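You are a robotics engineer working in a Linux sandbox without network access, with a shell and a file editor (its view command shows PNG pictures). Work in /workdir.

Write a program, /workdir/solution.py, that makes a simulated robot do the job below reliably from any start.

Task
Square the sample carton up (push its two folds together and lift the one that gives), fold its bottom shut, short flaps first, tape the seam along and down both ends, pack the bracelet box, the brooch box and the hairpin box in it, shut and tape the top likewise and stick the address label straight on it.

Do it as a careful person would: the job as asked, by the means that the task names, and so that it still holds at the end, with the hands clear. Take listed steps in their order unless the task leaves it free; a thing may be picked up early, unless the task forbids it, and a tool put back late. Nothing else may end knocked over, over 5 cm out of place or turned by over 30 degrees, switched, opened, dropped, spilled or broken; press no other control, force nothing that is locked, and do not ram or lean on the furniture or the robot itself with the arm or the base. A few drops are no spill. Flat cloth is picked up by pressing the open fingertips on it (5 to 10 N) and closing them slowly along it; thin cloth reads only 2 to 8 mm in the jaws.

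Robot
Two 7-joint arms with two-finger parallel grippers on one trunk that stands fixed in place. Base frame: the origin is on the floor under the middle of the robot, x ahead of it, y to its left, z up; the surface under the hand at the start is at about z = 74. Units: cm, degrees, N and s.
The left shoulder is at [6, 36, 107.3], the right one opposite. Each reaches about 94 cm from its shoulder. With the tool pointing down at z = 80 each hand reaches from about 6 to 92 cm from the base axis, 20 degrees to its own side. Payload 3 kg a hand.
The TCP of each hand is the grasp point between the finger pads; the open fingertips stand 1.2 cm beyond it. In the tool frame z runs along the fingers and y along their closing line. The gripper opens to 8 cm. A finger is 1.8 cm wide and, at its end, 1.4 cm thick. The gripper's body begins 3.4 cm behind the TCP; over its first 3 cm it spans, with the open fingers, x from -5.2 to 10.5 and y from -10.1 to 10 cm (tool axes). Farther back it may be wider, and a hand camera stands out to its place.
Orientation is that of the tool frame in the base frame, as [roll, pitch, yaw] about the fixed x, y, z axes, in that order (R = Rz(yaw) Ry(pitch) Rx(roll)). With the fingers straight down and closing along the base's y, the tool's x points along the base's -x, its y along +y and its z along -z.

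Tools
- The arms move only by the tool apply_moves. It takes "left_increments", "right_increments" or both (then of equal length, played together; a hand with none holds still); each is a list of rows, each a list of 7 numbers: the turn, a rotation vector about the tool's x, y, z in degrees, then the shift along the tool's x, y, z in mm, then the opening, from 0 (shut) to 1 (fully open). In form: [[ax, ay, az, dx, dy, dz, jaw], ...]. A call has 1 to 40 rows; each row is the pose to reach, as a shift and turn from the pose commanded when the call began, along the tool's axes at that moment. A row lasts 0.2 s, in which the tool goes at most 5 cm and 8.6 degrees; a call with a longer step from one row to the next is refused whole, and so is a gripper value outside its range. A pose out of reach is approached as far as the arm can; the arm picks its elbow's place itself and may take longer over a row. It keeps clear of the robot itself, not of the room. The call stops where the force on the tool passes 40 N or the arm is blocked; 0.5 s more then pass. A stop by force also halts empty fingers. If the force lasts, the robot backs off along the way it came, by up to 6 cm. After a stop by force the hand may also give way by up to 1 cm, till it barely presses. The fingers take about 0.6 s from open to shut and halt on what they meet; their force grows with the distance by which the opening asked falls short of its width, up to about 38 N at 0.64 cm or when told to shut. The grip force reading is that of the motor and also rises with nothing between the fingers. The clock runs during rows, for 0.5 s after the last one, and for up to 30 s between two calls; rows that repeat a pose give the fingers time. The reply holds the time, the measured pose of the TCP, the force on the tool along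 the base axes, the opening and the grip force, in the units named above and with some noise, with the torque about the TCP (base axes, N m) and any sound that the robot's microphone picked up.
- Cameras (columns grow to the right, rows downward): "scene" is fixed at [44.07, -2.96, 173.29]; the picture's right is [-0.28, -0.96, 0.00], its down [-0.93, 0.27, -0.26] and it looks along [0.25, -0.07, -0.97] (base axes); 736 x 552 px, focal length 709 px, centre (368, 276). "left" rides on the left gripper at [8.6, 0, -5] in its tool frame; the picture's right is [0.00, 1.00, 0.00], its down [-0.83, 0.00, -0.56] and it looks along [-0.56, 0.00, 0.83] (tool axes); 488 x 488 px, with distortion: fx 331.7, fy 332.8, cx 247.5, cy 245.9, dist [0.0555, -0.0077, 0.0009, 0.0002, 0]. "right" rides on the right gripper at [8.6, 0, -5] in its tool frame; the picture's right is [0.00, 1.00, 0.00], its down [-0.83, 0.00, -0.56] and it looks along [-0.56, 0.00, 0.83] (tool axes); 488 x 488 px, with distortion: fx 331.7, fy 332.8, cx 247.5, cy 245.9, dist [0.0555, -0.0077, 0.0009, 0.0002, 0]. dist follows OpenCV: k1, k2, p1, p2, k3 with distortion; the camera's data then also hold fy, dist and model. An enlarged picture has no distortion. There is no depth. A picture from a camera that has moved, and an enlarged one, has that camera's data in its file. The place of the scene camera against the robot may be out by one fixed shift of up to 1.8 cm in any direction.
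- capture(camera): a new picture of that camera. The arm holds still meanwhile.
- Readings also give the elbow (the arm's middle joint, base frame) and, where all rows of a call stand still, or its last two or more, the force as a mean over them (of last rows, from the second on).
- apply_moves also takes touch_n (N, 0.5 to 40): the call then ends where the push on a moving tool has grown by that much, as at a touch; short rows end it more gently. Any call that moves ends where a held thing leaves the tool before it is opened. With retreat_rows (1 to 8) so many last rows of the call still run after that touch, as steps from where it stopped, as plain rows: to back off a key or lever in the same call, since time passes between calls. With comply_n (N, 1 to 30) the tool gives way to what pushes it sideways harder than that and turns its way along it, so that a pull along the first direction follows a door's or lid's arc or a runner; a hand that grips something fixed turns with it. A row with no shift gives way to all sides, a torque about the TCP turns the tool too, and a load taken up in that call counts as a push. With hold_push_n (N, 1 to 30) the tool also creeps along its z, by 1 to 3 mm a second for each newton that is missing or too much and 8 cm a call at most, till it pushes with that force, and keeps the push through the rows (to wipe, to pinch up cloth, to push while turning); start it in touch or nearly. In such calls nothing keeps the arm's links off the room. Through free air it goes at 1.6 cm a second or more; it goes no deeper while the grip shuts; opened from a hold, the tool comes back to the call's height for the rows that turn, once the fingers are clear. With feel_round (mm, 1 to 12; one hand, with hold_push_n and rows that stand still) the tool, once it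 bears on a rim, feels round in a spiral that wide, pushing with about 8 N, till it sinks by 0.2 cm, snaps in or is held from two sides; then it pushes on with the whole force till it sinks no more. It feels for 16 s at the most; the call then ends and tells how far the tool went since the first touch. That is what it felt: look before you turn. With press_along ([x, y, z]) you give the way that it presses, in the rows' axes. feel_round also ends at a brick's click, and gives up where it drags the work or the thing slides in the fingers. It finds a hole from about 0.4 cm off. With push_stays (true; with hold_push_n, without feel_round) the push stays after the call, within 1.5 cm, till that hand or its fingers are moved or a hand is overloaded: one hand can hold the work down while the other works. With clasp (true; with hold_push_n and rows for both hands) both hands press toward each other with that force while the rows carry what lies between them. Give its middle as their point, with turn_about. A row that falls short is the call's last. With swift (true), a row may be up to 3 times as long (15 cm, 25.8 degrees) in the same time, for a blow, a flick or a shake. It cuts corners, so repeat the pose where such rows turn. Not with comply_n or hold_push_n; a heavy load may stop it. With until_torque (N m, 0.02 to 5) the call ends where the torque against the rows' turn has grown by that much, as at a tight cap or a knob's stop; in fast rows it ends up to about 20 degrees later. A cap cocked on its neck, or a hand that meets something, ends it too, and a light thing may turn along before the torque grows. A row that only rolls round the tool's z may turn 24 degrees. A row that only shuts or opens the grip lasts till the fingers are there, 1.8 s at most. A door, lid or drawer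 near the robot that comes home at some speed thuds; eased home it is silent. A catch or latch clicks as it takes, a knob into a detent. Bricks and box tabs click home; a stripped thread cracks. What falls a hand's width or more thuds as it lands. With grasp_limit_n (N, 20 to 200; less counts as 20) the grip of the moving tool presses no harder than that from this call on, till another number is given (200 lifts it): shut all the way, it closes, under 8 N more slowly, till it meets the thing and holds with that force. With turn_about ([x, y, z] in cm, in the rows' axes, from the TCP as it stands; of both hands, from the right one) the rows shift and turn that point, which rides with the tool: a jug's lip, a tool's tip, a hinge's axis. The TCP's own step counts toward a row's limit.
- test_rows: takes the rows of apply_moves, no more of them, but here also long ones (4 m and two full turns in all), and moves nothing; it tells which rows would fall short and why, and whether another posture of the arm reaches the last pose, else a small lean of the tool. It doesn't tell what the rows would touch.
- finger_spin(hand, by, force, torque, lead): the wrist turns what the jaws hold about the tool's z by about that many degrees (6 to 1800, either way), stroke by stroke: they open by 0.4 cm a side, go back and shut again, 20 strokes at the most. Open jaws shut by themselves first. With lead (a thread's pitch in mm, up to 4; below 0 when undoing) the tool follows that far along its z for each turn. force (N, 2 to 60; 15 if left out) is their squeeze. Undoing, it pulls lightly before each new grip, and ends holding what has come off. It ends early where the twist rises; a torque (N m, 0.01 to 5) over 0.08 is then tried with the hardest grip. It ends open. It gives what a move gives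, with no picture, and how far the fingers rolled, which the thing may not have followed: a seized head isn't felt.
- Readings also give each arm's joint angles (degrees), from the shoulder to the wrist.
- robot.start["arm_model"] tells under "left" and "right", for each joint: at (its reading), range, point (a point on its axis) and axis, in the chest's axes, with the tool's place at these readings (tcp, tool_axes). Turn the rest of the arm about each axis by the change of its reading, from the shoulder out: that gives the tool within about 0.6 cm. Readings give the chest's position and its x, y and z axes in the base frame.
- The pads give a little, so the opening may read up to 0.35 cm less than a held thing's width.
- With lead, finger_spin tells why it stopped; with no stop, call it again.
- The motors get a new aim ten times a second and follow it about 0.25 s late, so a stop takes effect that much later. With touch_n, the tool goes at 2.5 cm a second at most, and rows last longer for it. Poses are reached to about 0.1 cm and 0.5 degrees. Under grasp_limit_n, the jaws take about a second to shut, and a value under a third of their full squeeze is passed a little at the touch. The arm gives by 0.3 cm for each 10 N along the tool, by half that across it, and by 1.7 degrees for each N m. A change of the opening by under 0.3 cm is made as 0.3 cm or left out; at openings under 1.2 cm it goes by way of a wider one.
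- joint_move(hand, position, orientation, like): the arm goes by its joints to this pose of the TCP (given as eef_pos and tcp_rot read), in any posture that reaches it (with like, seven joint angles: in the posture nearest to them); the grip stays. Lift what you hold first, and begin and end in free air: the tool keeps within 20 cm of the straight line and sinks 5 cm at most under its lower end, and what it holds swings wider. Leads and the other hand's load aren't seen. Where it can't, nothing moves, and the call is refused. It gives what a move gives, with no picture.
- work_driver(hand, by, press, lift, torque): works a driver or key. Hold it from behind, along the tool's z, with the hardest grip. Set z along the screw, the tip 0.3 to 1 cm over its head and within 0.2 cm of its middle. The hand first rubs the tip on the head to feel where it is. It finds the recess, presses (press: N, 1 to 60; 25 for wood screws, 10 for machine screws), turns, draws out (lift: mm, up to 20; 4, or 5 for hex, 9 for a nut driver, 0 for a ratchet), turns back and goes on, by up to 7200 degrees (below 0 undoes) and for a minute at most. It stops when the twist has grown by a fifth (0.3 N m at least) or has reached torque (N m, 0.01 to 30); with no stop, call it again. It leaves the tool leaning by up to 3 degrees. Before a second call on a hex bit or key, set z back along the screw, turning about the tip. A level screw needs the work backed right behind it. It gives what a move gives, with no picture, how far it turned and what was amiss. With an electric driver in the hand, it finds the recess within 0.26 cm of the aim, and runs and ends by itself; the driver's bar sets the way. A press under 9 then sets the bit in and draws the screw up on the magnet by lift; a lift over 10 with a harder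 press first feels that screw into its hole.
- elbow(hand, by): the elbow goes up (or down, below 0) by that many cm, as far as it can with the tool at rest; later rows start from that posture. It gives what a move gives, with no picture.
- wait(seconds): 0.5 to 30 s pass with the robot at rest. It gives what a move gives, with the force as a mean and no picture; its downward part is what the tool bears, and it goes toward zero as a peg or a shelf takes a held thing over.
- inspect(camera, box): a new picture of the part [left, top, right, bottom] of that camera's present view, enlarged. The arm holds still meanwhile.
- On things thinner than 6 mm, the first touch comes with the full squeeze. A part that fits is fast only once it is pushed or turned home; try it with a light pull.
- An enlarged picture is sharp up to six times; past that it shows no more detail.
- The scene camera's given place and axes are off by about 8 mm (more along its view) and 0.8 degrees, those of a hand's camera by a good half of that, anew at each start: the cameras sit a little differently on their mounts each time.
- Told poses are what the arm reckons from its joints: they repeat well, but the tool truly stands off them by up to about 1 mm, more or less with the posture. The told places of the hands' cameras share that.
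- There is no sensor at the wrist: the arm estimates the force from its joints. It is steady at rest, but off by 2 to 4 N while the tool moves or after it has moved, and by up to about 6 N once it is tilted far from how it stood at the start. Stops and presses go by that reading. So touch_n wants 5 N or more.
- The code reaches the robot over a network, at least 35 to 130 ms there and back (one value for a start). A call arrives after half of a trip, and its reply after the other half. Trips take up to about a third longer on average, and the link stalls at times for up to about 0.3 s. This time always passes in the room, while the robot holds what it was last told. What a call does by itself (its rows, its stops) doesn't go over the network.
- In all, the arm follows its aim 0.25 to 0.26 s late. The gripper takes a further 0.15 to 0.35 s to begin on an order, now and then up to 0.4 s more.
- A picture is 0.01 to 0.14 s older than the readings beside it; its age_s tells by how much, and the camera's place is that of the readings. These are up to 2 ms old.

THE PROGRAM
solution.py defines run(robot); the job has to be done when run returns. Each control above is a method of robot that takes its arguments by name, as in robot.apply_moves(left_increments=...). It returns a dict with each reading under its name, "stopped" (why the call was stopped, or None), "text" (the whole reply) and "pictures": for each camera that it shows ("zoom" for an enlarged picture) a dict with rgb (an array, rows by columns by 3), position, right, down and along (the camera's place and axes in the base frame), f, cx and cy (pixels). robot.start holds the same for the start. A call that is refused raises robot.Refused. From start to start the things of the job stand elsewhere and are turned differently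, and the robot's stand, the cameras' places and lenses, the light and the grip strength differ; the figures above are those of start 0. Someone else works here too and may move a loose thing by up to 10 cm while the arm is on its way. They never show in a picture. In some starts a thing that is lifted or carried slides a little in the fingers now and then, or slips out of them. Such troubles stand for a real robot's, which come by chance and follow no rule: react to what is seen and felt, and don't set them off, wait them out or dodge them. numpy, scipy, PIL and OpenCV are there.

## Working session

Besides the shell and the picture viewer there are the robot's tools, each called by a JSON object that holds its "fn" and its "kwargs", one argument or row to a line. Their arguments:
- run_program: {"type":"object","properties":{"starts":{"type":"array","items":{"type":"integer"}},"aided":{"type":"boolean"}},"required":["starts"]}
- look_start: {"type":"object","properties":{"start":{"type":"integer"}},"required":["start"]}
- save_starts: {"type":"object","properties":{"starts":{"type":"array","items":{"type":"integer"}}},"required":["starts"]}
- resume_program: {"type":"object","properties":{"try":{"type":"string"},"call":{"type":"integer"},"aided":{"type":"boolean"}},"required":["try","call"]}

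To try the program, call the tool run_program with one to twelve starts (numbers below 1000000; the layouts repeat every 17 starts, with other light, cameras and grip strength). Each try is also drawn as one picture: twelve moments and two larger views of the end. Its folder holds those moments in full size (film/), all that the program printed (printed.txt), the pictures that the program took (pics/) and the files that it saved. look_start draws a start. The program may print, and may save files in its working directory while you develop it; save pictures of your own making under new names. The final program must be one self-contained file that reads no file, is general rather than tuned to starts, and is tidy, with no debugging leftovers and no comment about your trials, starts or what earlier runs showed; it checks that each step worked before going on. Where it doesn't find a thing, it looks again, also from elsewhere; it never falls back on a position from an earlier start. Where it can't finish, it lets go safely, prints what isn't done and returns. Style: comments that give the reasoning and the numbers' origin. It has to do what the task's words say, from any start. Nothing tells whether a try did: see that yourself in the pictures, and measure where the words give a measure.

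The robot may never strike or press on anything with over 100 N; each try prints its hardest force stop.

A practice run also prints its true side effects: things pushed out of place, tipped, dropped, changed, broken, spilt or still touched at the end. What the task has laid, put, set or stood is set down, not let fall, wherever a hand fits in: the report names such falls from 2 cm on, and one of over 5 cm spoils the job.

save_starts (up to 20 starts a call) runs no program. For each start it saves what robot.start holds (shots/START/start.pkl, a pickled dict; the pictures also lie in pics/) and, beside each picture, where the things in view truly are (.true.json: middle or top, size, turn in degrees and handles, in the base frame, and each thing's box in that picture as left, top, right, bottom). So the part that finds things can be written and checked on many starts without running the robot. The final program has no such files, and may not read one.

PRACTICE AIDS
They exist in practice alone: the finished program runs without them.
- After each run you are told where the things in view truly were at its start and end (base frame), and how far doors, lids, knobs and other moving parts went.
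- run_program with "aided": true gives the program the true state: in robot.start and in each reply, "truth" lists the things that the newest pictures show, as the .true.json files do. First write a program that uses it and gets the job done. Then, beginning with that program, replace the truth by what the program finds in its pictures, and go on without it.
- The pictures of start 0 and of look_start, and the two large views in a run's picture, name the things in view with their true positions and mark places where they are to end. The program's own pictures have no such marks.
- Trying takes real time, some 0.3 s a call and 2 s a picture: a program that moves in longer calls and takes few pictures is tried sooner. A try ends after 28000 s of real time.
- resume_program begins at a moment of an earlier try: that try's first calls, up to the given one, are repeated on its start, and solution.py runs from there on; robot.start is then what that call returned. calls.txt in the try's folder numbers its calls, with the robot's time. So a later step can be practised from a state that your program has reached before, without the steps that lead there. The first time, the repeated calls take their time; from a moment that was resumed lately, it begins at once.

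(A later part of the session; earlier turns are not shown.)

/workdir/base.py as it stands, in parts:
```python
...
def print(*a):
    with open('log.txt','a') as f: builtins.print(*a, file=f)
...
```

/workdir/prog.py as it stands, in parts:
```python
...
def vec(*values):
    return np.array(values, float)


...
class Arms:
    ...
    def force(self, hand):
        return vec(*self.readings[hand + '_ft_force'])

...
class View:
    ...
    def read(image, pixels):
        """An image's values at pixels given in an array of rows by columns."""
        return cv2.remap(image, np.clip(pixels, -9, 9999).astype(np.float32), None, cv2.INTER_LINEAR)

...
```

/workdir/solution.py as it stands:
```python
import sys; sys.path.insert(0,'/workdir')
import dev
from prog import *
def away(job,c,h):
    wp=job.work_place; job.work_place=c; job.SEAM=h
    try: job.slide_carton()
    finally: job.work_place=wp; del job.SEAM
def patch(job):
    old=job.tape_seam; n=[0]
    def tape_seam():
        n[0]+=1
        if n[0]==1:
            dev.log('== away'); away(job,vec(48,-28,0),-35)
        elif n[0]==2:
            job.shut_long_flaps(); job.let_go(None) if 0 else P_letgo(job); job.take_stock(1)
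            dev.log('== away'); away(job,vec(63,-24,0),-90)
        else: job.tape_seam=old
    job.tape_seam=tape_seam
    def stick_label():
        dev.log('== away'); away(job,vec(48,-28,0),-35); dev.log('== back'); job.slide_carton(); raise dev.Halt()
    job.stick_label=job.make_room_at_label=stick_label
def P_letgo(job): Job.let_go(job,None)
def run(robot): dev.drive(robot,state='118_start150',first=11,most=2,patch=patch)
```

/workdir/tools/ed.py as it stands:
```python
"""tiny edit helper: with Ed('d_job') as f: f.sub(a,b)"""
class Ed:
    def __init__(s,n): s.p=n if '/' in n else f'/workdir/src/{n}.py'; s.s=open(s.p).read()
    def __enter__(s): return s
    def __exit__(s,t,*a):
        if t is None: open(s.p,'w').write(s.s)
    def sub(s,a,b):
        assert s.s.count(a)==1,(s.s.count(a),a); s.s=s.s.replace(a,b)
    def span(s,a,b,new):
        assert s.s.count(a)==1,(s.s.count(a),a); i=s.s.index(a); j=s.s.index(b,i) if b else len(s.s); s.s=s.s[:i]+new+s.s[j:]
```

```bash
cd /workdir; sed -n 721,1070p src/d_job.py
```

```text
        self.arms.park('left')
        self.take_gun()
        self.arms.shift('right', 4.5 * Z, step=1.5)
        self.lay_gun(gun_grip(), [[self.gun_home @ gun_grip() + 4.5 * Z]])

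    def tail_grips(self, gun):
        """The ways to take a gun by the tail of its handle, each after the room that it leaves."""
        u, tail = unit(level(gun.R[:, 0])), gun.place(TAIL)
        tail[2] = max(tail[2], TABLE + TIP + 0.5)
        others, own = self.solids(but='gun'), [(gun @ pose, size) for pose, size in (HANDLE, GUN_BODY)]
        for lean, side in itertools.product((10, 0, 20, -10, 30, -25, 40), (-1, 1)):
            pose = Pose(tail, tool(u, lean, side * u), 4.8)
            hand = self.arms.outline('right', pose)
            over_table = hand[:, 2].min() - TABLE
            room = min(self.room_for('right', pose, others), 2 * clearance(hand, own), 6 * over_table, 2.5)
            yield room - abs(lean - 10) / 100, pose

    def gun_room(self, gun):
        return max(map(first, self.tail_grips(gun)))

    def free_gun(self):
        """Slide a fallen gun by its roll toward the open part of the table.

        On edge it would only rock, so it is first tipped onto a side, onto the plate if there is room.
        """
        gun, blocks = self.gun, self.solids(but='gun')
        roll, w = gun.place(ROLL), gun.R[:, 2]
        top = roll + min(2.4 / max(abs(w[2]), 0.01), 5.35 / max(np.linalg.norm(level(w)), 0.01)) * Z

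        def tipping(shift):
            landing = ring(level(roll + shift) + GUN_LEVEL * Z, 5.35)
            return min(clearance(landing, blocks), self.eyes.margin(landing).min() - 3, 1) - 0.1 * shift @ w

        def sliding(shift):
            passing = min(clearance((gun + t * shift).place(GUN_OUTLINE), blocks) for t in (0.3, 0.6, 1))
            return (self.gun_room(gun + shift) + 2 * min(passing, 0.5) + min(self.eyes.margin(roll + shift) - 12, 0)
                    - 0.1 * np.linalg.norm(level(gun.p + shift) - (58, -55, 0)))
        if abs(w[2]) < 0.5:
            # The fingertips rise a little with the roll's rim as it tips.
            shift = self.pick([8 * side * unit(level(w)) + 0.6 * Z for side in (1, -1)], tipping)
        else:
            shift = self.pick([d * direction(heading) for d in (7, 14) for heading in range(0, 360, 20)], sliding)
        self.nudge(top, shift, blocks + [(gun @ HANDLE[0], HANDLE[1])])
        self.take_stock(1)

    def right_gun(self):
        """Hang a fallen gun from the tail of its handle and lay it down again, plate down, where it can be taken."""
        arms, gun, blocks = self.arms, self.gun, self.solids(but='gun')
        _, pose = self.pick(self.tail_grips(gun), first)
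        arms.give_way('left', pose.p)
        arms.hop({'right': pose + 14 * Z}, max(104, self.carton.height + 14))
        self.grasp_handle(gun.inverse() @ pose)
        length = NOSE_TIP[0] - TAIL[0] + 0.7      # it creeps a little in the jaws
        # It can only swing about the jaws' closing line. That settles on which side the camera must end.
        on_edge, closing = arms.width('right') > 2.65, gun.R.T @ pose.R[:, 1]
        facing = np.sign(closing[2] if on_edge else -closing[1])
        ahead = direction(0 if facing < 0 else -20)       # so the last joint has room
        camera = facing * ahead

        def rising(nose, angle, lean):
            """The hand holds the tail of a gun that stands on its nose, at this angle from the vertical."""
            back, up = length * sind(angle), length * cosd(angle) - NOSE_TIP[2] * sind(angle)
            return Pose(level(nose) - back * ahead + (TABLE + up) * Z, tool(ahead, lean, camera))
        # The jaws' friction lifts the nose when it is still 20 to 40 degrees short of hanging straight.
        # The hand leans by the first figure, so that the gun hangs nearly straight once the hand is upright.
        held, u = arms.aim['right'], unit(level(gun.R[:, 0]))
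        leaning = Pose(held.p + 8 * Z, tool(u, 20, level(held.R[:, 0])))
        arms.go('right', arms.column('right', held, leaning.p[2])
                + arms.column('right', leaning, max(gun.place(ROLLER)[2], TABLE + 3) + length), step=1)
        nose = max((vec(76, y, 0) for y in (-58, -66, -50, -74)),
                   key=lambda nose: min(3, clearance(nose + TABLE * Z + spots(-14 * X, 34, 20), blocks)))
        hanging = spots(0 * X, 16, 16, 4) + length * Z
        arms.carry('right', rising(nose - 8 * ahead, 0, 0) + 3 * Z, hanging, blocks)
        # Leaning the hand brings the nose ahead on whichever side it hung. On the arc that follows, the
        # nose comes down at the same spot whatever its angle.
        arms.go('right', [rising(nose, 0, 40) + 2 * Z] + [
            rising(nose, angle, np.interp(angle, (25, 55), (40, 12))) for angle in range(0, 91, 10)], step=1.5)
        laid = arms.aim['right']
        if on_edge:
            # Taken across the plate, it now stands on its roller. Past 20 degrees it tips onto the plate.
            arms.go('right', Pose(laid.p + 1.5 * Z + 3 * np.cross(Z, ahead), turned(ahead, -35) @ laid.R), turn=3)
        arms.grip('right', OPEN)
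        arms.go('right', [arms.aim['right'] + (-5 * arms.aim['right'].R[:, 2]),
                          laid.opened(OPEN) + (16 * Z + 8 * ahead)], settle=2)
        self.gun = self.eyes.gun(self.eyes.look('right'), lying_at(
            nose - (length + TAIL[0]) * ahead + GUN_LEVEL * Z, heading_of(ahead)))

    # ------------------------------------------------------------ taping

    def check_tape(self):
        """Where the tape has not taken, the seam is taped again, twice at the most."""
        stage = self.carton.stage
        gaps = self.tape_gaps[stage] = self.eyes.tape_gaps(self.view_carton(), self.carton)
        self.tries[stage] += 1
        if gaps and self.tries[stage] < 3:
            self.taped.remove(stage)
            del self.tape_gaps[stage]
            self.next_carton = self.carton.folded(near=40, far=40)
            raise Snag('there is no tape ' + ' or '.join(gaps))

    def tape_seam(self):
        """Roll the tape up the right end wall, along the seam and down the left end wall, and cut it there."""
        self.shut_long_flaps()
        arms, eyes, k = self.arms, self.eyes, self.carton
        top, grip = k.rim + 0.2, gun_grip()
        self.next_carton = k.folded(near=40, far=40)

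        def roller(s, up, lean=0):
            """The roller's axle s along the way from the middle and `up` over the top; the gun leans forward."""
            R = turned(-k.n, lean) @ np.column_stack([-Z, k.a, -k.n])
            return Pose(k.c - s * k.a + (top + up) * Z - R @ ROLLER, R) @ grip

        def way_back():
            """Clear of the carton, over its top if need be, and home by the legs that the gun has come."""
            held = arms.aim['right'] @ grip.inverse()
            legs = [leg[::-1] for leg in self.gun_way(self.gun_home, grip)[::-1]]
            s = (k.c - held.place(ROLLER)) @ k.a
            if held.p[1] < -44:
                return legs[2 if held.heading > -45 else 1:]
            if s < -11:
                return [[roller(-19, -3)]] + legs
            return [[roller(s + 3, 3.5, 30), roller(0, 3.5), roller(-19, 3.5)]] + legs
        self.take_gun()
        self.put_down = lambda: self.lay_gun(grip, way_back())
        arms.shift('right', 4.5 * Z, step=1.5)
        self.carry_gun(self.gun_way(self.gun, grip))
        arms.go('right', roller(-16, 0.8), settle=3)
        facing, own = eyes.look(*HANDS)
        turn = eyes.gun_turn(facing, own.tool)
        grip = gun_grip(eyes.gun_slide(own, turn), turn)
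        # The tape reaches 4.3 cm down each end wall; the two strips would meet at 5.
        arms.go('right', roller(-15, -4.3, -10))
        # The axle is 12.55 from the middle when the roller touches an end wall; the rest is pressure. Sideways
        # the gun yields in the jaws at about 5 N, so the way leads ever deeper to keep that force up.
        arms.go('right', [roller(-13.2, -4.3, -10), roller(-11.1, -4.3, -10)], step=0.4, settle=2)
        arms.go('right', roller(-10.4, -0.7, -10), step=0.4, settle=1)
        # The roller would catch on the flaps' edge: it passes 0.5 cm over it and then comes down.
        arms.go('right', [roller(-12.2, -0.3, -5), roller(-12.2, 0.8), roller(-11.6, 1.8), roller(-10.6, 1.8)],
                step=0.4)
        arms.go('right', roller(-10.6, 1.0), step=0.3, settle=2)
        arms.go('right', roller(-2, 1.0), step=0.7)

        # The tape now holds the flaps. The left hand clears the way and steadies the carton from the far side.
        hold = Pose(k.c - 2 * k.a + 6.3 * k.n + (top + 1.5) * Z, tool(-k.n, 35, -Z), 4.8)
        arms.go('left', [arms.aim['left'] + 6 * Z,
                         replace(arms.aim['left'], p=k.c - 16 * k.a + 14 * k.n + (top + 12) * Z)])
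        arms.swing('left', hold + (6 * Z + 3 * k.n), [-20, 60, 50, 80, 20, 90, -110])
        arms.go('left', hold + 1 * Z)
        arms.go('left', hold + (-1 * Z), step=0.4, settle=2)
        grip = gun_grip(eyes.gun_slide(*eyes.look('right'), turn), turn)
        # The blade trails the roller: the gun leans forward to keep it off the wall, and back again to cut.
        # Leaning, it yields in the jaws: the roller must go well past the edge, and runs 1.3 cm lower on the wall.
        arms.go('right', [roller(3, 1, 20), roller(9, 1, 50)], step=1, turn=3)
        arms.go('right', [roller(11.5, 1, 55), roller(13.4, 0.8, 62), roller(13.2, -0.6, 66), roller(11.6, -0.8, 66),
                          roller(11.2, -2, 66), roller(11, -3, 66)], step=0.4, turn=2, settle=2)
        arms.go('right', [roller(11.4, -3, 54), roller(11.5, -3, 46), roller(11.9, -3, 30)], step=0.5, turn=2, settle=2)
        self.taped.add(k.stage)
        self.next_carton = None
        arms.go('right', roller(15, -3, 30), step=0.5)
        arms.shift('left', 8 * Z + 3 * k.n)
        self.lay_gun(grip, way_back())

    @staticmethod
    def clamp(k, z, roll=0, pitch=14, off=0):
        """Both hands' open fingertips on the end walls. Only the pads grip, and past 14 degrees they lose touch."""
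        poses, axis = {}, direction(k.heading + k.skew - 90)
        pitch *= cosd(roll)     # so the wrists are raised, whichever way up the hands are
        for hand, m in (('right', -axis), ('left', axis)):
            # 0.5 cm inside the wall's face gives a clamping force of about 12 N.
            R = tool(m, 90 - pitch, Z)
            p = (0.5 - 11.36 - off - 0.9 * sind(abs(pitch))) * m - TIP * R[:, 2]
            poses[hand] = Pose(k.c + z * Z, turned(axis, roll)) @ Pose(p, R, OPEN)
        return poses

    def turn_over(self):
        """Clamp the end walls between the open hands and roll the carton over about its seam."""
        arms, k = self.arms, self.carton
        held = 84.8         # the cameras, which hang below the hands at first, just clear the table
        stood = TABLE + k.rim + CARD - held
        turned_over = Carton(self.work_place, self.SEAM, 'upright', 180 - k.skew)
        # From these postures the last joints have room for the half turn.
        arms.hop(self.clamp(k, held + 5, 180, 26, 5), 106,
                 {'right': [9, 46, -8, 94, 56, 88, -148], 'left': [16, 24, 16, 136, 144, 41, -172]})
        arms.move(self.clamp(k, held, 180, off=2), step=1.5)
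        arms.move(self.clamp(k, held, 180), step=0.5, settle=2)
        self.next_carton, self.put_down = turned_over, functools.partial(self.lower, *HANDS)
        # Its open flaps swing 13.4 cm from the line between the hands. With that line turned by 10 degrees,
        # the left wrist stays clear of its limit.
        aloft = replace(turned_over, heading=self.SEAM - 10)
        arms.together([self.clamp(k, held + 4, 180), *(self.clamp(aloft, 91, roll) for roll in range(180, -1, -30)),
                       self.clamp(turned_over, stood + 1.5)], step=2, turn=6)
        arms.move(self.clamp(turned_over, stood - 0.4), step=0.15, touch_n=6)
        z = arms.aim['right'].p[2] - 0.3
        self.put_down, self.carton = None, turned_over
        arms.together([self.clamp(turned_over, z, off=2.5), self.clamp(turned_over, z + 4, 0, 26, 4)], step=1)
        self.view_carton()

    # ------------------------------------------------------------ label

    def label_grip(self):
        # Any flatter than 50 degrees from the vertical, the hand's body would meet the table.
        R = tool(X, 50, Y)
        return self.label @ Pose(vec(1.6 - LABEL[0] / 2, 0, 0.3) - TIP * R[:, 2], R, 3.6)

    def room_at_label(self, shift=0 * X):
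        """What the shut carton, so shifted, leaves of the room that the hand needs before the label."""
        k, pose = self.carton, self.label_grip()
        hand = np.vstack([self.arms.outline('left', pose + back * self.label.R[:, 0]) for back in (0, -3, -6)])
        return clearance(hand, [(lying_at(k.c + shift + (TABLE + 5) * Z, k.heading), vec(LONG, WIDE, WALL) + CARD)])

    def make_room_at_label(self):
        """Slide the shut carton aside by as little as will do."""
        self.view_carton()
        k, others = self.carton, self.solids(but='carton')

        def merit(shift):
            outline = lying_at(k.c + shift + TABLE * Z, k.heading).place(spots(0 * X, LONG, WIDE))
            return min(self.room_at_label(shift), self.eyes.margin(outline).min() + 2, clearance(outline, others), 3)
        shift = max((d * direction(heading) for d in range(3, 22, 2) for heading in range(-180, -44, 15)), key=merit)
        self.nudge(k.c + (k.rim + CARD / 2) * Z, shift, others, OPEN)
        self.carton = replace(k, c=k.c + shift)
        self.view_carton()

    def stick_label(self):
        """Peel the label off by its overhang and lay it, far end first, along the top's far flap."""
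        arms = self.arms
        arms.park('right')
        pose, u = self.label_grip(), self.label.R[:, 0]
        # With the elbow out, the wrist can hold the hand this flat.
        posture = [-heading_of(pose.p - SHOULDER['left']) - 40, 58, 48, 95, -125, 35, 12]
        arms.hop({'left': pose + (9 * Z - 6 * u)}, 102, {'left': posture})
        for attempt in range(3):
            was, self.label = self.label, self.eyes.label(self.eyes.look('left'), self.label)
            pose, u = self.label_grip(), self.label.R[:, 0]
            if self.room_at_label() < 0.5:
                return
            if np.linalg.norm(self.label.p - was.p) < 1.5:
                break
            arms.go('left', pose + (9 * Z - 6 * u), settle=2)
        arms.go('left', pose + (1 * Z - 4 * u))
        arms.go('left', pose, step=1)
        arms.grip('left', 0)
        arms.go('left', [pose.opened(0) + rise for rise in (2 * Z, 5 * Z + u, 9 * Z + 2 * u, 15 * Z + 2 * u)], step=1)
        self.view_carton(hands=['right'], apart=22)
        k = self.carton
        middle = k.c + WIDE / 4 * k.n + (k.rim + CARD / 2) * Z

        def lay(along, up, gap=0):
            return Pose(middle + along * k.a + up * Z, tool(k.a, 50, k.n), gap)

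        def dab(along, up, lean):
            return tip_at(middle + along * k.a + up * Z, tool(-k.a, lean, k.a), 0.9 * (lean > 0), 3.2)
        # Its free end hangs 7.2 cm ahead of the TCP and 8.6 cm below it.
        arms.go('left', lay(-1.7, 13))
        arms.go('left', [lay(-1.7, 8.8), lay(-2, 8.2), lay(-3.2, 6), lay(-4.4, 4), lay(-5, 2.6)], step=0.7)
        # The glue holds the lower finger too: the right hand pins the label while the left one pulls away.
        arms.go('right', [dab(8, 8, 20), dab(4, 1, 20)])
        arms.go('right', dab(4, -0.4, 20), step=0.4, settle=2)
        arms.grip('left', 1)
        arms.go('left', [lay(-6.5, 2.8, 1), lay(-8.5, 3.5, 1), lay(-12, 8, 1), lay(-14, 14, 1)], step=0.5)
        arms.park('left')
        for along in (4.6, 2.3, 0, -2.3, -4.6):
            arms.go('right', [arms.aim['right'] + 2 * Z, dab(along, 1.5, 0)])
            arms.go('right', dab(along, -0.3, 0), step=0.5, settle=3)
        self.eyes.stuck_label(self.view_carton(), lying_at(middle, k.heading))
        self.labelled = True

    # ------------------------------------------------------------ all of it

    def next_step(self):
        """What the state of the things calls for."""
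        k = self.carton
        astray = self.gun_home and not self.gun_in_place()
        if astray and not self.gun_ready():
            return self.right_gun if self.gun_room(self.gun) > 1 else self.free_gun
        if self.boxes_on_edge():
            return self.tip_box
        if k.stage in self.taped and k.stage not in self.tape_gaps:
            return self.check_tape
        # Turned more than 50 degrees from the arm's bearing, the gun cannot be taken in the posture for taping.
        if astray and ('upright' in self.taped or self.gun.heading - heading_of(self.gun.p - SHOULDER['right']) > 50):
            return self.put_gun_back
        if k.stage != 'upright' and self.boxes_in_the_way():
            return self.clear_workplace
        if k.stage == 'lying':
            if not self.lies_in_place(2.5, 7):
                return self.drag_flat
            return self.open_tube if k.skew < 10 else self.stand_tube
        if self.labelled:
            return None
        if 'upright' in self.taped:
            return self.stick_label if self.room_at_label() > 0.5 else self.make_room_at_label
        if k.skew < 80:
            return self.square_up
        if not self.stands_in_place() and self.tries[self.slide_carton] < 6:
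            return self.slide_carton
        if k.stage in self.taped:
            return self.turn_over
        if k.stage == 'upright' and self.boxes:
            return self.spread_long_flaps if max(k.flaps[side] for side in LONG_FLAPS) > -50 else self.pack
        return self.tape_seam if k.stage in self.creased else self.crease_short_flaps

    def let_go(self, trouble):
        """Set down what is still held, open the jaws, and draw the hands back and up."""
        arms = self.arms
        put_down, self.put_down = self.put_down, None
        if put_down and not isinstance(trouble, Slip):
            with contextlib.suppress(*self.troubles):
                put_down()
        for hand in HANDS:
            with contextlib.suppress(*self.troubles):
                arms.grip(hand, min(OPEN, arms.width(hand) + 2), grasp_limit_n=200)
                if arms.aim[hand].p[2] < 104:
                    arms.shift(hand, -4 * arms.aim[hand].R[:, 2], step=1)
                    arms.rise(110, hand)
            if arms.aim[hand].p[2] < 104:
                with contextlib.suppress(*self.troubles):
                    arms.unwind(hand, 110)

    def left_undone(self):
        parts = {'shutting and taping the bottom': self.tape_gaps.get('bottom up') == [],
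                 **{f'packing the {name} box': name in self.packed for name in BOXES},
                 'shutting and taping the top': self.tape_gaps.get('upright') == [],
                 'sticking the label on': self.labelled}
        return [part for part, done in parts.items() if not done]

    def work(self):
        """Work through the steps; after a setback let go, look round and go on from what is seen."""
        for setbacks in range(16):
            try:
                self.take_stock(setbacks)
                while (step := self.next_step()) and self.tries[step] < 10:
                    self.tries[step] += 1
                    step()
                return
            except self.troubles as trouble:
                print('Setback:', trouble)
                self.let_go(trouble)


def run(robot):
    job = Job(robot)
    job.work()
    with contextlib.suppress(*job.troubles):
        job.arms.park(*HANDS)
    undone = job.left_undone()
    print('Not done: ' + ', '.join(undone) + '.' if undone else 'The carton is packed, taped and labelled.')
```

```bash
cd /workdir; python3 -c "import dev"; awk 'length>120{print FILENAME": "FNR": "length}' prog.py; python3 - <<'E'
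import ast,re,collections
src=open('prog.py').read()
t=ast.parse(src)
names=set()
for n in ast.walk(t):
    if isinstance(n,(ast.FunctionDef,ast.ClassDef)): names.add(n.name)
    if isinstance(n,ast.Assign):
        for x in ast.walk(n):
            if isinstance(x,ast.Name) and isinstance(x.ctx,ast.Store): names.add(x.id)
            if isinstance(x,ast.Attribute) and isinstance(x.ctx,ast.Store): names.add(x.attr)
    if isinstance(n,(ast.Import,ast.ImportFrom)):
        for a in n.names: names.add(a.asname or a.name)
for n in sorted(names):
    c=len(re.findall(r'\b'+n+r'\b',src))
    if c<2: print('unused',n)
print(len(re.findall(r'\.force\(',src)))
# unused locals
for f in ast.walk(t):
    if isinstance(f,ast.FunctionDef):
        st={x.id for x in ast.walk(f) if isinstance(x,ast.Name) and isinstance(x.ctx,ast.Store)}|{a.arg for a in f.args.args}
        ld={x.id for x in ast.walk(f) if isinstance(x,ast.Name) and isinstance(x.ctx,ast.Load)}
        u=st-ld-{'_','self','attempt'}
        if u: print(f.name,u)
E
python3 -m pyflakes prog.py 2>&1 | head; cat dev.py | head -150
```

```text
unused __add__
unused __matmul__
0
python3.13: No module named pyflakes
"""dev driver: logging, comparison with truth, dumps, resume"""
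import sys, pickle, os, traceback, time, builtins
sys.path.insert(0,'/workdir')
src=''.join(open(f'/workdir/src/{f}').read() for f in sorted(os.listdir('/workdir/src')) if f.endswith('.py'))
if not os.path.exists('/workdir/prog.py') or open('/workdir/prog.py').read()!=src: open('/workdir/prog.py','w').write(src)
import prog as P
from prog import *
np.set_printoptions(precision=2, suppress=True, linewidth=150)
class D: q=[]; live=False; n=0; truth={}; seen={}; step=''; last=None
def log(*a):
    if D.live:
        with open('log.txt','a') as f: builtins.print(*a, file=f)
def fmt(v,n=1): return '['+' '.join(f'{x:.{n}f}' for x in v)+']'
WATCH=('blue tape gun','label feeder','bracelet box','brooch box','hairpin box','sample carton')
def note(rep):
    for t in rep.get('truth') or []:
        k=t['name'].replace('sample carton ',''); old=D.truth.get(k)
        if k in WATCH and old and np.linalg.norm(np.subtract(t['centre'],old['centre']))>1.5: log(f"#  moved {k} {fmt(old['centre'])} y{old['yaw']:.0f} (#{D.seen[k]}) -> {fmt(t['centre'])} y{t['yaw']:.0f} t{t['tilt']}")
        D.truth[k]=t; D.seen[k]=D.n
_call=P.Arms.call
def call(self,control,**kw):
    D.n+=1
    try: rep=_call(self,control,**kw)
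    except self.robot.Refused as e: log(f'#{D.n} REFUSED {control}',e); D.n-=1; raise
    if control in ('apply_moves','joint_move','wait','elbow'):
        hs=[h for h in HANDS if h+'_increments' in kw or kw.get('hand')==h] or HANDS
        o=''
        for h in hs:
            o+=f" {h[0].upper()}{fmt(self.pose(h).p)} F{fmt(self.force(h),0)} w{self.width(h):.1f}"+(f"/{rep[h+'_grip_force']:.0f}" if rep[h+'_grip_force']>3 else '')
            q=np.array(rep[h+'_joint angles']); lo=np.array([-164,-99,-164,6,-164,-33,-209]); hi=np.array([164,99,164,174,164,179,119])
            if control in ('joint_move','elbow') or np.minimum(q-lo,hi-q).min()<8 or (D.q and h in D.q): o+=' q'+fmt(q,0)+f" el{rep[h+'_elbow'][2]:.0f}"
        extra=[l[:170] for l in rep['text'].split('\n') if not l.startswith(('left_','right_','clock','chest','left joints','right joints','stop','truth'))]
        log(f"#{D.n} {control[0]}{o}",(rep['stopped'] or '')[8:110],*extra)
    note(rep)
    return rep
P.Arms.call=call
def fresh(k): return D.seen.get(k,-9)>=D.n-3
def tpose(t,off=0): return lying_at(t['centre'],t['yaw']+off)
def true_box(name,guess=None): return tpose(D.truth[name+' box'],90)
def true_gun():
    t=D.truth['blue tape gun']; h,c=vec(*t['handles'][0]),vec(*t['centre']); yaw=t['yaw']; best=None
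    for pitch in range(-60,61):
        for sg in (1,-1):
            cr=cosd(t['tilt'])/cosd(pitch)
            if abs(cr)>1.002: continue
            R=turned(Z,yaw)@turned(Y,pitch)@turned(X,sg*math.degrees(math.acos(np.clip(cr,-1,1)))); e=np.linalg.norm(h+R@vec(9.3,1.7,0)-c)
            e+=max(0,73.7-min((h+R@p)[2]-r for p,r in ((ROLLER,1.2),(vec(-5.7,0,0),1))))
            if best is None or e<best[0]: best=e,R
    return Pose(h,best[1])
def rpy(g): return fmt(Rotation.from_matrix(g.R).as_euler('xyz',degrees=True),0)
def true_held(tl):
    t=D.truth['blue tape gun']; h,c=tl.inverse().place([t['handles'][0],t['centre']]); u=unit((c-h)*(1,0,1)); v=-Y
    return Pose((h+c-9.3*u)/2*(1,0,1),np.column_stack([u,v,np.cross(u,v)])).inverse()
def true_label(): return tpose(D.truth['address label'],90)
def true_carton(g):
    t=D.truth['sample carton']; a=direction(t['yaw']); n=np.cross(Z,a)
    sk=[(D.seen[k],v(D.truth[k]['now'])) for k,v in (('left wall',lambda x:x),('right wall',lambda x:x),('back wall',lambda x:180-x)) if k in D.truth]
    sk=max(sk)[1] if sk else 2
    c=level(t['centre'])
    if g.stage=='lying': return replace(g,c=c+7.5*cosd(sk)*a,heading=t['yaw'],skew=sk)
    w='bottom' if g.stage=='bottom up' else 'top'
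    names=dict(left='left',right='right',near='front',far='back') if w=='bottom' else dict(left='left',right='right',near='back',far='front')
    fl={s:(D.truth[f'{k} {w} flap']['now'] if fresh(f'{k} {w} flap') else g.flaps[s]) for s,k in names.items()}
    if w=='bottom': c=c+7.5*direction(t['yaw']+sk)+0.18*n
    else: sk=180-sk; c=c-7.5*direction(t['yaw']+sk)-0.18*n
    return replace(g,c=c,heading=t['yaw'],skew=sk,flaps=fl)
def show(k): return f"{k.stage[:3]} {fmt(k.c[:2])} h{k.heading:.1f} sk{k.skew:.0f} "+' '.join(f'{s[0]}{v:.0f}' for s,v in k.flaps.items() if k.stage!='lying')
def dump(kind,views,**kw):
    if not D.live: return
    ps=[]
    for v in views:
        d=dict(v.data); d['png']=cv2.imencode('.png',d.pop('rgb'))[1]; d.pop('truth',None); ps.append(d)
    os.makedirs('looks',exist_ok=True)
    pickle.dump(dict(kind=kind,step=D.step,pictures=ps,truth={k:v for k,v in D.truth.items() if fresh(k)},**kw),open(f'looks/{D.n:04d}_{kind}.pkl','wb'))
_vi=P.View.__init__
def vi(self,picture,hand,tl,cam): _vi(self,picture,hand,tl,cam); self.data={**picture,'hand':hand,'tool':(tl.p,tl.R,tl.gap)}
P.View.__init__=vi
_acc=P.Eyes.accept
def acc(self,what,found,*a): D.last=found; return _acc(self,what,found,*a)
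P.Eyes.accept=acc
def tell(what,p,truth,key,period=360,more=''):
    o=f'e{D.last.edges:.2f} c{D.last.colour:.2f}'; bad=False
    try:
        t=truth(); t=lying_at(t.c,t.heading) if isinstance(t,Carton) else t
        d=(t.R.T@(p.p-t.p))[:2]; a=wrap(p.heading-t.heading,period); bad=fresh(key) and (np.abs(d).max()>0.6 or abs(a)>2.5)
        o=f"err{fmt(d)} {a:.1f} "+o+('' if fresh(key) else ' stale')+(f" tilt{D.truth[key]['tilt']}" if D.truth[key]['tilt'] not in(0,90,180) else '')
    except KeyError: pass
    log('!!' if bad else '  ',what,o,more)
def guarded(f):
    def g(self,*a,**k):
        try: return f(self,*a,**k)
        except Snag as e:
            if D.step!='stock' or f.__name__ not in('lying_carton','carton','box','gun'): log('!! unseen',e,f'e{D.last.edges:.2f} c{D.last.colour:.2f} #{D.n}' if D.last else '')
            raise
    return g
def T(f):
    try: return f()
    except KeyError: return None
class Eyes2(P.Eyes):
    def calibrate(self,views):
        dump('survey',views); pickle.dump(D.truth,open('looks/survey_truth.pk','wb')); super().calibrate(views); pickle.dump(self.cameras,open('cameras.pk','wb'))
    @guarded
    def gun(self,views,guess=None):
        t=T(true_gun); guess and dump('gun',views,guess=guess,true=t)
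        r=super().gun(views,guess); tell(f'gun {fmt(r.p[:2])} {rpy(r)}',r,true_gun,'blue tape gun'); return r
    @guarded
    def fallen_gun(self,views):
        t=T(true_gun); dump('stock',views,guess=None,true=t)
        if t: log('   true gun',fmt(t.p),rpy(t),'' if fresh('blue tape gun') else 'stale')
        r=super().fallen_gun(views); tell(f'gun {fmt(r.p)} {rpy(r)}',r,true_gun,'blue tape gun',more=f's{D.last.score:.0f}'); return r
    @guarded
    def label(self,views,guess=None):
        if guess: dump('label',views,guess=guess,true=T(true_label))
        r=super().label(views,guess); tell(f'label {fmt(r.p[:2])} {r.heading:.0f}',r,true_label,'address label'); return r
    @guarded
    def box(self,name,views,guess=None,*a):
        if guess: dump('box',views,guess=guess,true=T(lambda:true_box(name)),name=name)
        r=super().box(name,views,guess,*a); tell(f'{name} {fmt(r.p[:2])} {r.heading:.0f}',r,lambda:true_box(name),name+' box',180); return r
    @guarded
    def fallen_box(self,name,views):
        r=super().fallen_box(name,views); t=D.truth.get(name+' box')
        log('!!' if t and (r.R[2,2]<.5)!=(60<t['tilt']<120) else '  ','fallen',name,fmt(r.p),rpy(r),t and (t['centre'],t['tilt'])); return r
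    @guarded
    def lying_carton(self,views,skew):
        r=super().lying_carton(views,skew); tell('carton '+show(r),lying_at(r.c,r.heading),lambda:true_carton(r),'sample carton'); return r
    @guarded
    def carton(self,views,guess,loose=(),swing=30):
        t=T(lambda:true_carton(guess)); dump('carton',views,guess=guess,true=t,loose=loose); r=super().carton(views,guess,loose,swing)
        tell('carton '+show(r),lying_at(r.c,r.heading),lambda:true_carton(r),'sample carton',more='true '+' '.join(f"{(t.skew if n=='skew' else t.flaps[n]):.0f}" for n in loose) if t and loose else ''); return r
    @guarded
    def gun_turn(self,view,hand):
        dump('gunturn',[view],hand=hand,true=T(lambda:true_held(hand))); r=super().gun_turn(view,hand); log(f'   gun turn {r:.1f} e{D.last.edges:.2f}'); return r
    @guarded
    def gun_slide(self,view,turn):
        t=T(lambda:true_held(view.tool)); dump('gunslide',[view],true=t,turn=turn); s=super().gun_slide(view,turn); r=gun_grip(s,turn); sl=lambda g: math.degrees(math.asin(g.R[0,2]))
        if t: e=t.place(r.inverse().place(ROLLER))-ROLLER
        log('!!' if t and (abs(e[0])>.3 or abs(e[2])>.7) else '  ',f'gun slide {s:.2f} e{D.last.edges:.2f}',round(sl(r),1),*(['true',fmt(t.p,2),round(sl(t),1),'roller err',fmt(e)] if t else [])); return s
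    @guarded
    def stuck_label(self,views,guess):
        dump('stuck',views,guess=guess); r=super().stuck_label(views,guess); q=guess.inverse()@r
        tell(f'stuck {fmt(q.p[:2])} {q.heading:.1f}',r,true_label,'address label',180); return r
class Halt(Exception): pass
class Job2(P.Job):
    count=0; until=None; most=99; cap=45
    def next_step(self):
        step=super().next_step()
        if not step: return step
        if self.count>=self.cap: raise Halt()
        pickle.dump(dict(n=D.n,truth=D.truth,seen=D.seen,aim=self.arms.aim,job={k:v for k,v in self.__dict__.items() if k not in('arms','eyes','troubles','until','most','random','tries') and not callable(v)},eyes={k:v for k,v in self.eyes.__dict__.items() if k!='arms'}),open(f'state{self.count}.pk','wb'))
        D.step=step.__name__
```

```bash
cd /workdir; PYTHONPATH=tools python3 - <<'E'
from ed import Ed
with Ed('a_base') as f:
    f.sub("""    def force(self, hand):
        return vec(*self.readings[hand + '_ft_force'])

""","")
E
sed -i "s/fmt(self.force(h),0)/fmt(rep[h+'_ft_force'],0)/" dev.py; grep -n "force(" dev.py exp.py tools/*.py | head; sed -n 150,220p dev.py; python3 -c "import dev"; cp prog.py solution.py; python3 -c "import solution; print('ok')"; mkdir -p view/src_123; cp src/*.py view/src_123/
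```

```text
        D.step=step.__name__
        if self.until and D.step==self.until[0]:
            self.until[1]-=1
            if self.until[1]<=0: raise Halt()
        log(f'STEP {self.count} {D.step} call {D.n}'); self.count+=1
        return step
    def take_stock(self,setbacks):
        if D.resumed: D.resumed=False; return
        D.step='stock'; super().take_stock(max(setbacks,int(self.carton is not None)))
    def let_go(self,trouble):
        e=sys.exc_info()[1]; tb=[f for f in traceback.extract_tb(e.__traceback__) if f.filename.endswith('prog.py')]
        log(f'!! SETBACK #{D.n}',str(e)[:140],' '.join(f'{f.name}:{f.lineno}' for f in tb[1:3]))
        self.most-=1
        if self.most<0: raise Halt()
        super().let_go(trouble)
    def note_packed(self,names,views):
        dump('packed',views,names=list(names),carton=self.carton); k=self.carton; names=list(names)
        super().note_packed(names,views)
        for name in names:
          if name+' box' in D.truth:
            t=D.truth[name+' box']; d=vec(*t['centre'])-k.c
            log('!!' if (name in self.packed)!=(abs(d@k.a)<11 and abs(d@k.n)<7.5) else '  ','packed',name in self.packed,name,round(d@k.a,1),round(d@k.n,1),t['centre'][2],round(wrap(t['yaw']+90-k.heading,180)),t['tilt'])
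def drive(robot,state=None,first=0,until=None,most=3,patch=None,at=None):
    D.live=True; D.n=0; D.truth={}; D.seen={}; D.resumed=bool(state); D.last=None
    job=Job2(robot); job.eyes=Eyes2(job.arms); job.most=most
    if until: n,_,c=until.partition(':'); job.until=[n,int(c or 1)]
    if state:
        s=pickle.load(open(f'/workdir/runs/{state}/state{first}.pk','rb')); D.n=s['n']; D.truth=s['truth']; D.seen=s['seen']
        job.__dict__.update(s['job']); job.eyes.__dict__.update(s['eyes']); job.arms.aim=s['aim']; pickle.dump(job.eyes.cameras,open('cameras.pk','wb')); open('parent','w').write(state)
    if at: D.n=at; D.resumed=False; job.arms.aim={h:job.arms.pose(h) for h in HANDS}
    note(robot.start)
    if patch: patch(job)
    try:
        job.work(); job.arms.park(*HANDS); log('DONE',D.n,job.left_undone())
    except Halt: log('HALT',D.n)
    except Exception as e: log('!! CRASH',repr(e)[:200],''.join(traceback.format_tb(e.__traceback__)[-3:]))
ok
```

{"fn": "run_program", "kwargs": {
  "starts": [157,158,159,160,161,162,163,164,165,166,167,168],
  "aided": false
}}

```text
start 157: the program ran to its end; ended at 1383 s after 562 calls; force stops 0; side effects: none; picture: runs/123_start157/film.png
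truly, at the start (base frame, cm): sample carton middle [66.5, -14.0, 74.2], turned -93.0 degrees; bracelet box middle [68.0, 6.8, 75.6], turned 150.0 degrees; sample carton inside top [62.3, -13.8, 81.8], turned -93.0 degrees; brooch box middle [51.8, 11.8, 75.8], turned -61.0 degrees; hairpin box middle [51.0, 26.4, 75.5], turned 151.0 degrees; address label middle [78.5, 17.6, 81.5], turned -98.0 degrees; sample carton back bottom flap middle [57.1, -28.5, 75.1], turned to 0.0 degrees (shut 90.0, open 0.0); sample carton front bottom flap middle [57.9, -13.5, 74.2], turned to 0.0 degrees (shut 90.0, open 0.0); sample carton left bottom flap middle [58.5, -10.0, 74.8], turned to 0.0 degrees (shut 90.0, open 0.0); sample carton back wall middle [65.7, -29.0, 75.1], turned to 178.0 degrees (shut 90.0, open 0.0); sample carton left wall middle [66.7, -10.5, 74.8], turned to 2.0 degrees (shut 90.0, open 0.0); sample carton back top flap middle [74.3, -29.5, 75.1], turned to 0.0 degrees (shut 90.0, open 0.0); sample carton front top flap middle [75.2, -14.5, 74.2], turned to 0.0 degrees (shut 90.0, open 0.0); sample carton left top flap middle [75.0, -11.0, 74.8], turned to 0.0 degrees (shut 90.0, open 0.0); label feeder middle [81.0, 17.2, 77.7], turned -98.0 degrees; blue tape gun middle [68.7, -51.2, 76.9], turned 13.0 degrees
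truly, at the end (base frame, cm): sample carton middle [61.2, -6.2, 79.0], turned -58.0 degrees; address label middle [58.0, -8.3, 84.0], turned -148.0 degrees; sample carton right top flap middle [58.6, -16.9, 83.1], turned to 94.3 degrees (shut 90.0, open 0.0); sample carton back top flap middle [51.8, -12.9, 83.8], turned to 90.3 degrees (shut 90.0, open 0.0); blue tape gun middle [68.8, -51.0, 76.9], turned 14.0 degrees; sample carton right wall middle [60.8, -20.1, 79.0], turned to 87.4 degrees (shut 90.0, open 0.0); sample carton back wall middle [48.5, -14.9, 79.0], turned to 92.6 degrees (shut 90.0, open 0.0)
truly, parts that move: sample carton back bottom flap turns from 90 (shut) to 0 (open) degrees: 0 at the start, -6.9 to 90.5 on the way, 90 at the end; sample carton front bottom flap turns from 90 (shut) to 0 (open) degrees: 0 at the start, -0.3 to 90.4 on the way, 90 at the end; sample carton left bottom flap turns from 90 (shut) to 0 (open) degrees: 0 at the start, 0 to 145.4 on the way, 89.7 at the end; sample carton back wall turns from 90 (shut) to 0 (open) degrees: 178 at the start, 72.7 to 178 on the way, 92.6 at the end; sample carton left wall turns from 90 (shut) to 0 (open) degrees: 2 at the start, 2 to 107.3 on the way, 87.4 at the end; sample carton back top flap turns from 90 (shut) to 0 (open) degrees: 0 at the start, -148.6 to 90.4 on the way, 90.3 at the end; sample carton front top flap turns from 90 (shut) to 0 (open) degrees: 0 at the start, -139.4 to 90.5 on the way, 90.4 at the end; sample carton left top flap turns from 90 (shut) to 0 (open) degrees: 0 at the start, -1 to 156.7 on the way, 95.3 at the end
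Setback: stopped in row 5 (right hand): the held thing left the tool; the commanded pose is now the measured one
The carton is packed, taped and labelled.

start 158: the program ran to its end; ended at 1079 s after 449 calls; force stops 0; side effects: none; picture: runs/123_start158/film.png
truly, at the start (base frame, cm): sample carton middle [62.5, -17.8, 74.2], turned -71.0 degrees; bracelet box middle [71.6, 7.8, 75.6], turned -147.0 degrees; sample carton inside top [58.5, -19.2, 81.8], turned -71.0 degrees; brooch box middle [57.3, 6.3, 75.8], turned -18.0 degrees; hairpin box middle [60.4, 27.7, 75.5], turned -96.0 degrees; address label middle [82.8, 13.3, 81.5], turned -93.0 degrees; sample carton back bottom flap middle [59.3, -34.8, 75.1], turned to 0.0 degrees (shut 90.0, open 0.0); sample carton back wall middle [67.4, -31.9, 75.1], turned to 178.0 degrees (shut 90.0, open 0.0); blue tape gun middle [65.4, -52.8, 76.9], turned -8.0 degrees; sample carton back top flap middle [75.6, -29.1, 75.1], turned to 0.0 degrees (shut 90.0, open 0.0); sample carton front bottom flap middle [54.3, -20.6, 74.2], turned to 0.0 degrees (shut 90.0, open 0.0); sample carton left bottom flap middle [53.5, -17.2, 74.8], turned to 0.0 degrees (shut 90.0, open 0.0); sample carton left wall middle [61.3, -14.5, 74.8], turned to 2.0 degrees (shut 90.0, open 0.0); sample carton front top flap middle [70.6, -14.9, 74.2], turned to 0.0 degrees (shut 90.0, open 0.0); sample carton left top flap middle [69.1, -11.8, 74.8], turned to 0.0 degrees (shut 90.0, open 0.0); label feeder middle [85.4, 13.2, 77.7], turned -93.0 degrees
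truly, at the end (base frame, cm): sample carton middle [61.3, -9.4, 79.0], turned -58.0 degrees; address label middle [58.0, -11.6, 84.0], turned -148.0 degrees; sample carton right top flap middle [58.6, -20.1, 83.1], turned to 94.3 degrees (shut 90.0, open 0.0); sample carton back top flap middle [51.8, -16.0, 83.8], turned to 90.3 degrees (shut 90.0, open 0.0); blue tape gun middle [65.4, -52.7, 76.9], turned -8.0 degrees; sample carton right wall middle [60.8, -23.2, 79.0], turned to 87.4 degrees (shut 90.0, open 0.0); sample carton back wall middle [48.5, -18.0, 79.0], turned to 92.6 degrees (shut 90.0, open 0.0); sample carton front top flap middle [58.0, -11.4, 83.8], turned to 90.4 degrees (shut 90.0, open 0.0)
truly, parts that move: sample carton back bottom flap turns from 90 (shut) to 0 (open) degrees: 0 at the start, -6.3 to 90.4 on the way, 90 at the end; sample carton back wall turns from 90 (shut) to 0 (open) degrees: 178 at the start, 72.9 to 178 on the way, 92.6 at the end; sample carton back top flap turns from 90 (shut) to 0 (open) degrees: 0 at the start, -149.1 to 90.4 on the way, 90.3 at the end; sample carton front bottom flap turns from 90 (shut) to 0 (open) degrees: 0 at the start, -0.5 to 90.3 on the way, 90 at the end; sample carton left bottom flap turns from 90 (shut) to 0 (open) degrees: 0 at the start, 0 to 148.7 on the way, 89.7 at the end; sample carton left wall turns from 90 (shut) to 0 (open) degrees: 2 at the start, 2 to 107.1 on the way, 87.4 at the end; sample carton front top flap turns from 90 (shut) to 0 (open) degrees: 0 at the start, -137.7 to 90.5 on the way, 90.4 at the end; sample carton left top flap turns from 90 (shut) to 0 (open) degrees: 0 at the start, -1.1 to 157.1 on the way, 95.6 at the end
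Setback: the right camera could not be calibrated on the table
The carton is packed, taped and labelled.

start 159: the program ran to its end; ended at 1089 s after 437 calls; force stops 0; side effects: none; picture: runs/123_start159/film.png
truly, at the start (base frame, cm): sample carton middle [71.0, -31.8, 74.2], turned -111.0 degrees; bracelet box middle [60.3, -10.1, 75.6], turned -139.0 degrees; sample carton inside top [67.1, -30.3, 81.8], turned -111.0 degrees; brooch box middle [48.7, -9.7, 75.8], turned -76.0 degrees; hairpin box middle [56.6, 13.1, 75.5], turned -44.0 degrees; address label middle [85.1, -2.9, 81.5], turned -95.0 degrees; sample carton back bottom flap middle [57.5, -42.6, 75.1], turned to 0.0 degrees (shut 90.0, open 0.0); sample carton right bottom flap middle [56.6, -46.0, 74.4], turned to -0.0 degrees (shut 90.0, open 0.0); sample carton front bottom flap middle [63.0, -28.7, 74.2], turned to 0.0 degrees (shut 90.0, open 0.0); sample carton back wall middle [65.5, -45.8, 75.1], turned to 178.0 degrees (shut 90.0, open 0.0); sample carton left bottom flap middle [64.6, -25.5, 74.8], turned to 0.0 degrees (shut 90.0, open 0.0)
truly, at the end (base frame, cm): sample carton middle [53.9, -11.0, 79.0], turned -58.0 degrees; address label middle [50.7, -13.0, 84.0], turned -148.0 degrees; sample carton right top flap middle [51.3, -21.6, 83.2], turned to 93.9 degrees (shut 90.0, open 0.0); sample carton right wall middle [53.4, -24.8, 79.0], turned to 87.4 degrees (shut 90.0, open 0.0); sample carton back top flap middle [44.5, -17.6, 83.8], turned to 90.3 degrees (shut 90.0, open 0.0); sample carton back wall middle [41.2, -19.6, 79.0], turned to 92.6 degrees (shut 90.0, open 0.0); sample carton front top flap middle [50.7, -13.0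, 83.8], turned to 90.5 degrees (shut 90.0, open 0.0); sample carton left top flap middle [43.8, -8.9, 82.9], turned to 97.4 degrees (shut 90.0, open 0.0)
truly, parts that move: sample carton back bottom flap turns from 90 (shut) to 0 (open) degrees: 0 at the start, -7.1 to 90.6 on the way, 90 at the end; sample carton right bottom flap turns from 90 (shut) to 0 (open) degrees: -0 at the start, -0 to 162.6 on the way, 89.9 at the end; sample carton front bottom flap turns from 90 (shut) to 0 (open) degrees: 0 at the start, -0.3 to 90.6 on the way, 90 at the end; sample carton back wall turns from 90 (shut) to 0 (open) degrees: 178 at the start, 72.9 to 178 on the way, 92.6 at the end; sample carton left bottom flap turns from 90 (shut) to 0 (open) degrees: 0 at the start, 0 to 147 on the way, 89.7 at the end; sample carton right wall turns from 90 (shut) to 0 (open) degrees: 2 at the start, 2 to 107.1 on the way, 87.4 at the end; sample carton right top flap turns from 90 (shut) to 0 (open) degrees: -0 at the start, -0 to 154.2 on the way, 93.9 at the end; sample carton back top flap turns from 90 (shut) to 0 (open) degrees: 0 at the start, -149.2 to 90.4 on the way, 90.3 at the end
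The carton is packed, taped and labelled.

start 160: the program ran to its end; ended at 1186 s after 481 calls; force stops 0; side effects: none; picture: runs/123_start160/film.png
truly, at the start (base frame, cm): sample carton middle [76.2, -26.4, 74.2], turned -102.0 degrees; bracelet box middle [76.1, 2.2, 75.6], turned -4.0 degrees; sample carton inside top [72.1, -25.5, 81.8], turned -102.0 degrees; brooch box middle [81.3, 18.9, 75.8], turned 95.0 degrees; hairpin box middle [53.8, -6.1, 75.5], turned -114.0 degrees; address label middle [89.1, 1.3, 81.5], turned -115.0 degrees; sample carton back bottom flap middle [64.5, -39.2, 75.1], turned to 0.0 degrees (shut 90.0, open 0.0); sample carton front bottom flap middle [67.7, -24.6, 74.2], turned to 0.0 degrees (shut 90.0, open 0.0); sample carton left bottom flap middle [68.9, -21.2, 74.8], turned to 0.0 degrees (shut 90.0, open 0.0); sample carton right bottom flap middle [64.1, -42.7, 74.4], turned to -0.0 degrees (shut 90.0, open 0.0); sample carton back wall middle [72.9, -41.1, 75.1], turned to 178.0 degrees (shut 90.0, open 0.0); sample carton left wall middle [76.9, -23.0, 74.8], turned to 2.0 degrees (shut 90.0, open 0.0); sample carton right wall middle [72.2, -44.5, 74.4], turned to 2.0 degrees (shut 90.0, open 0.0)
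truly, at the end (base frame, cm): sample carton middle [61.4, -10.6, 79.0], turned -58.0 degrees; address label middle [58.7, -13.2, 84.0], turned -148.0 degrees; sample carton right top flap middle [58.8, -21.3, 83.2], turned to 93.8 degrees (shut 90.0, open 0.0); sample carton back top flap middle [52.0, -17.2, 83.8], turned to 90.3 degrees (shut 90.0, open 0.0); sample carton back wall middle [48.7, -19.3, 79.0], turned to 92.6 degrees (shut 90.0, open 0.0); sample carton right wall middle [61.0, -24.4, 79.0], turned to 87.4 degrees (shut 90.0, open 0.0); sample carton front top flap middle [58.2, -12.6, 83.8], turned to 90.5 degrees (shut 90.0, open 0.0); sample carton left top flap middle [51.3, -8.6, 82.9], turned to 98.3 degrees (shut 90.0, open 0.0)
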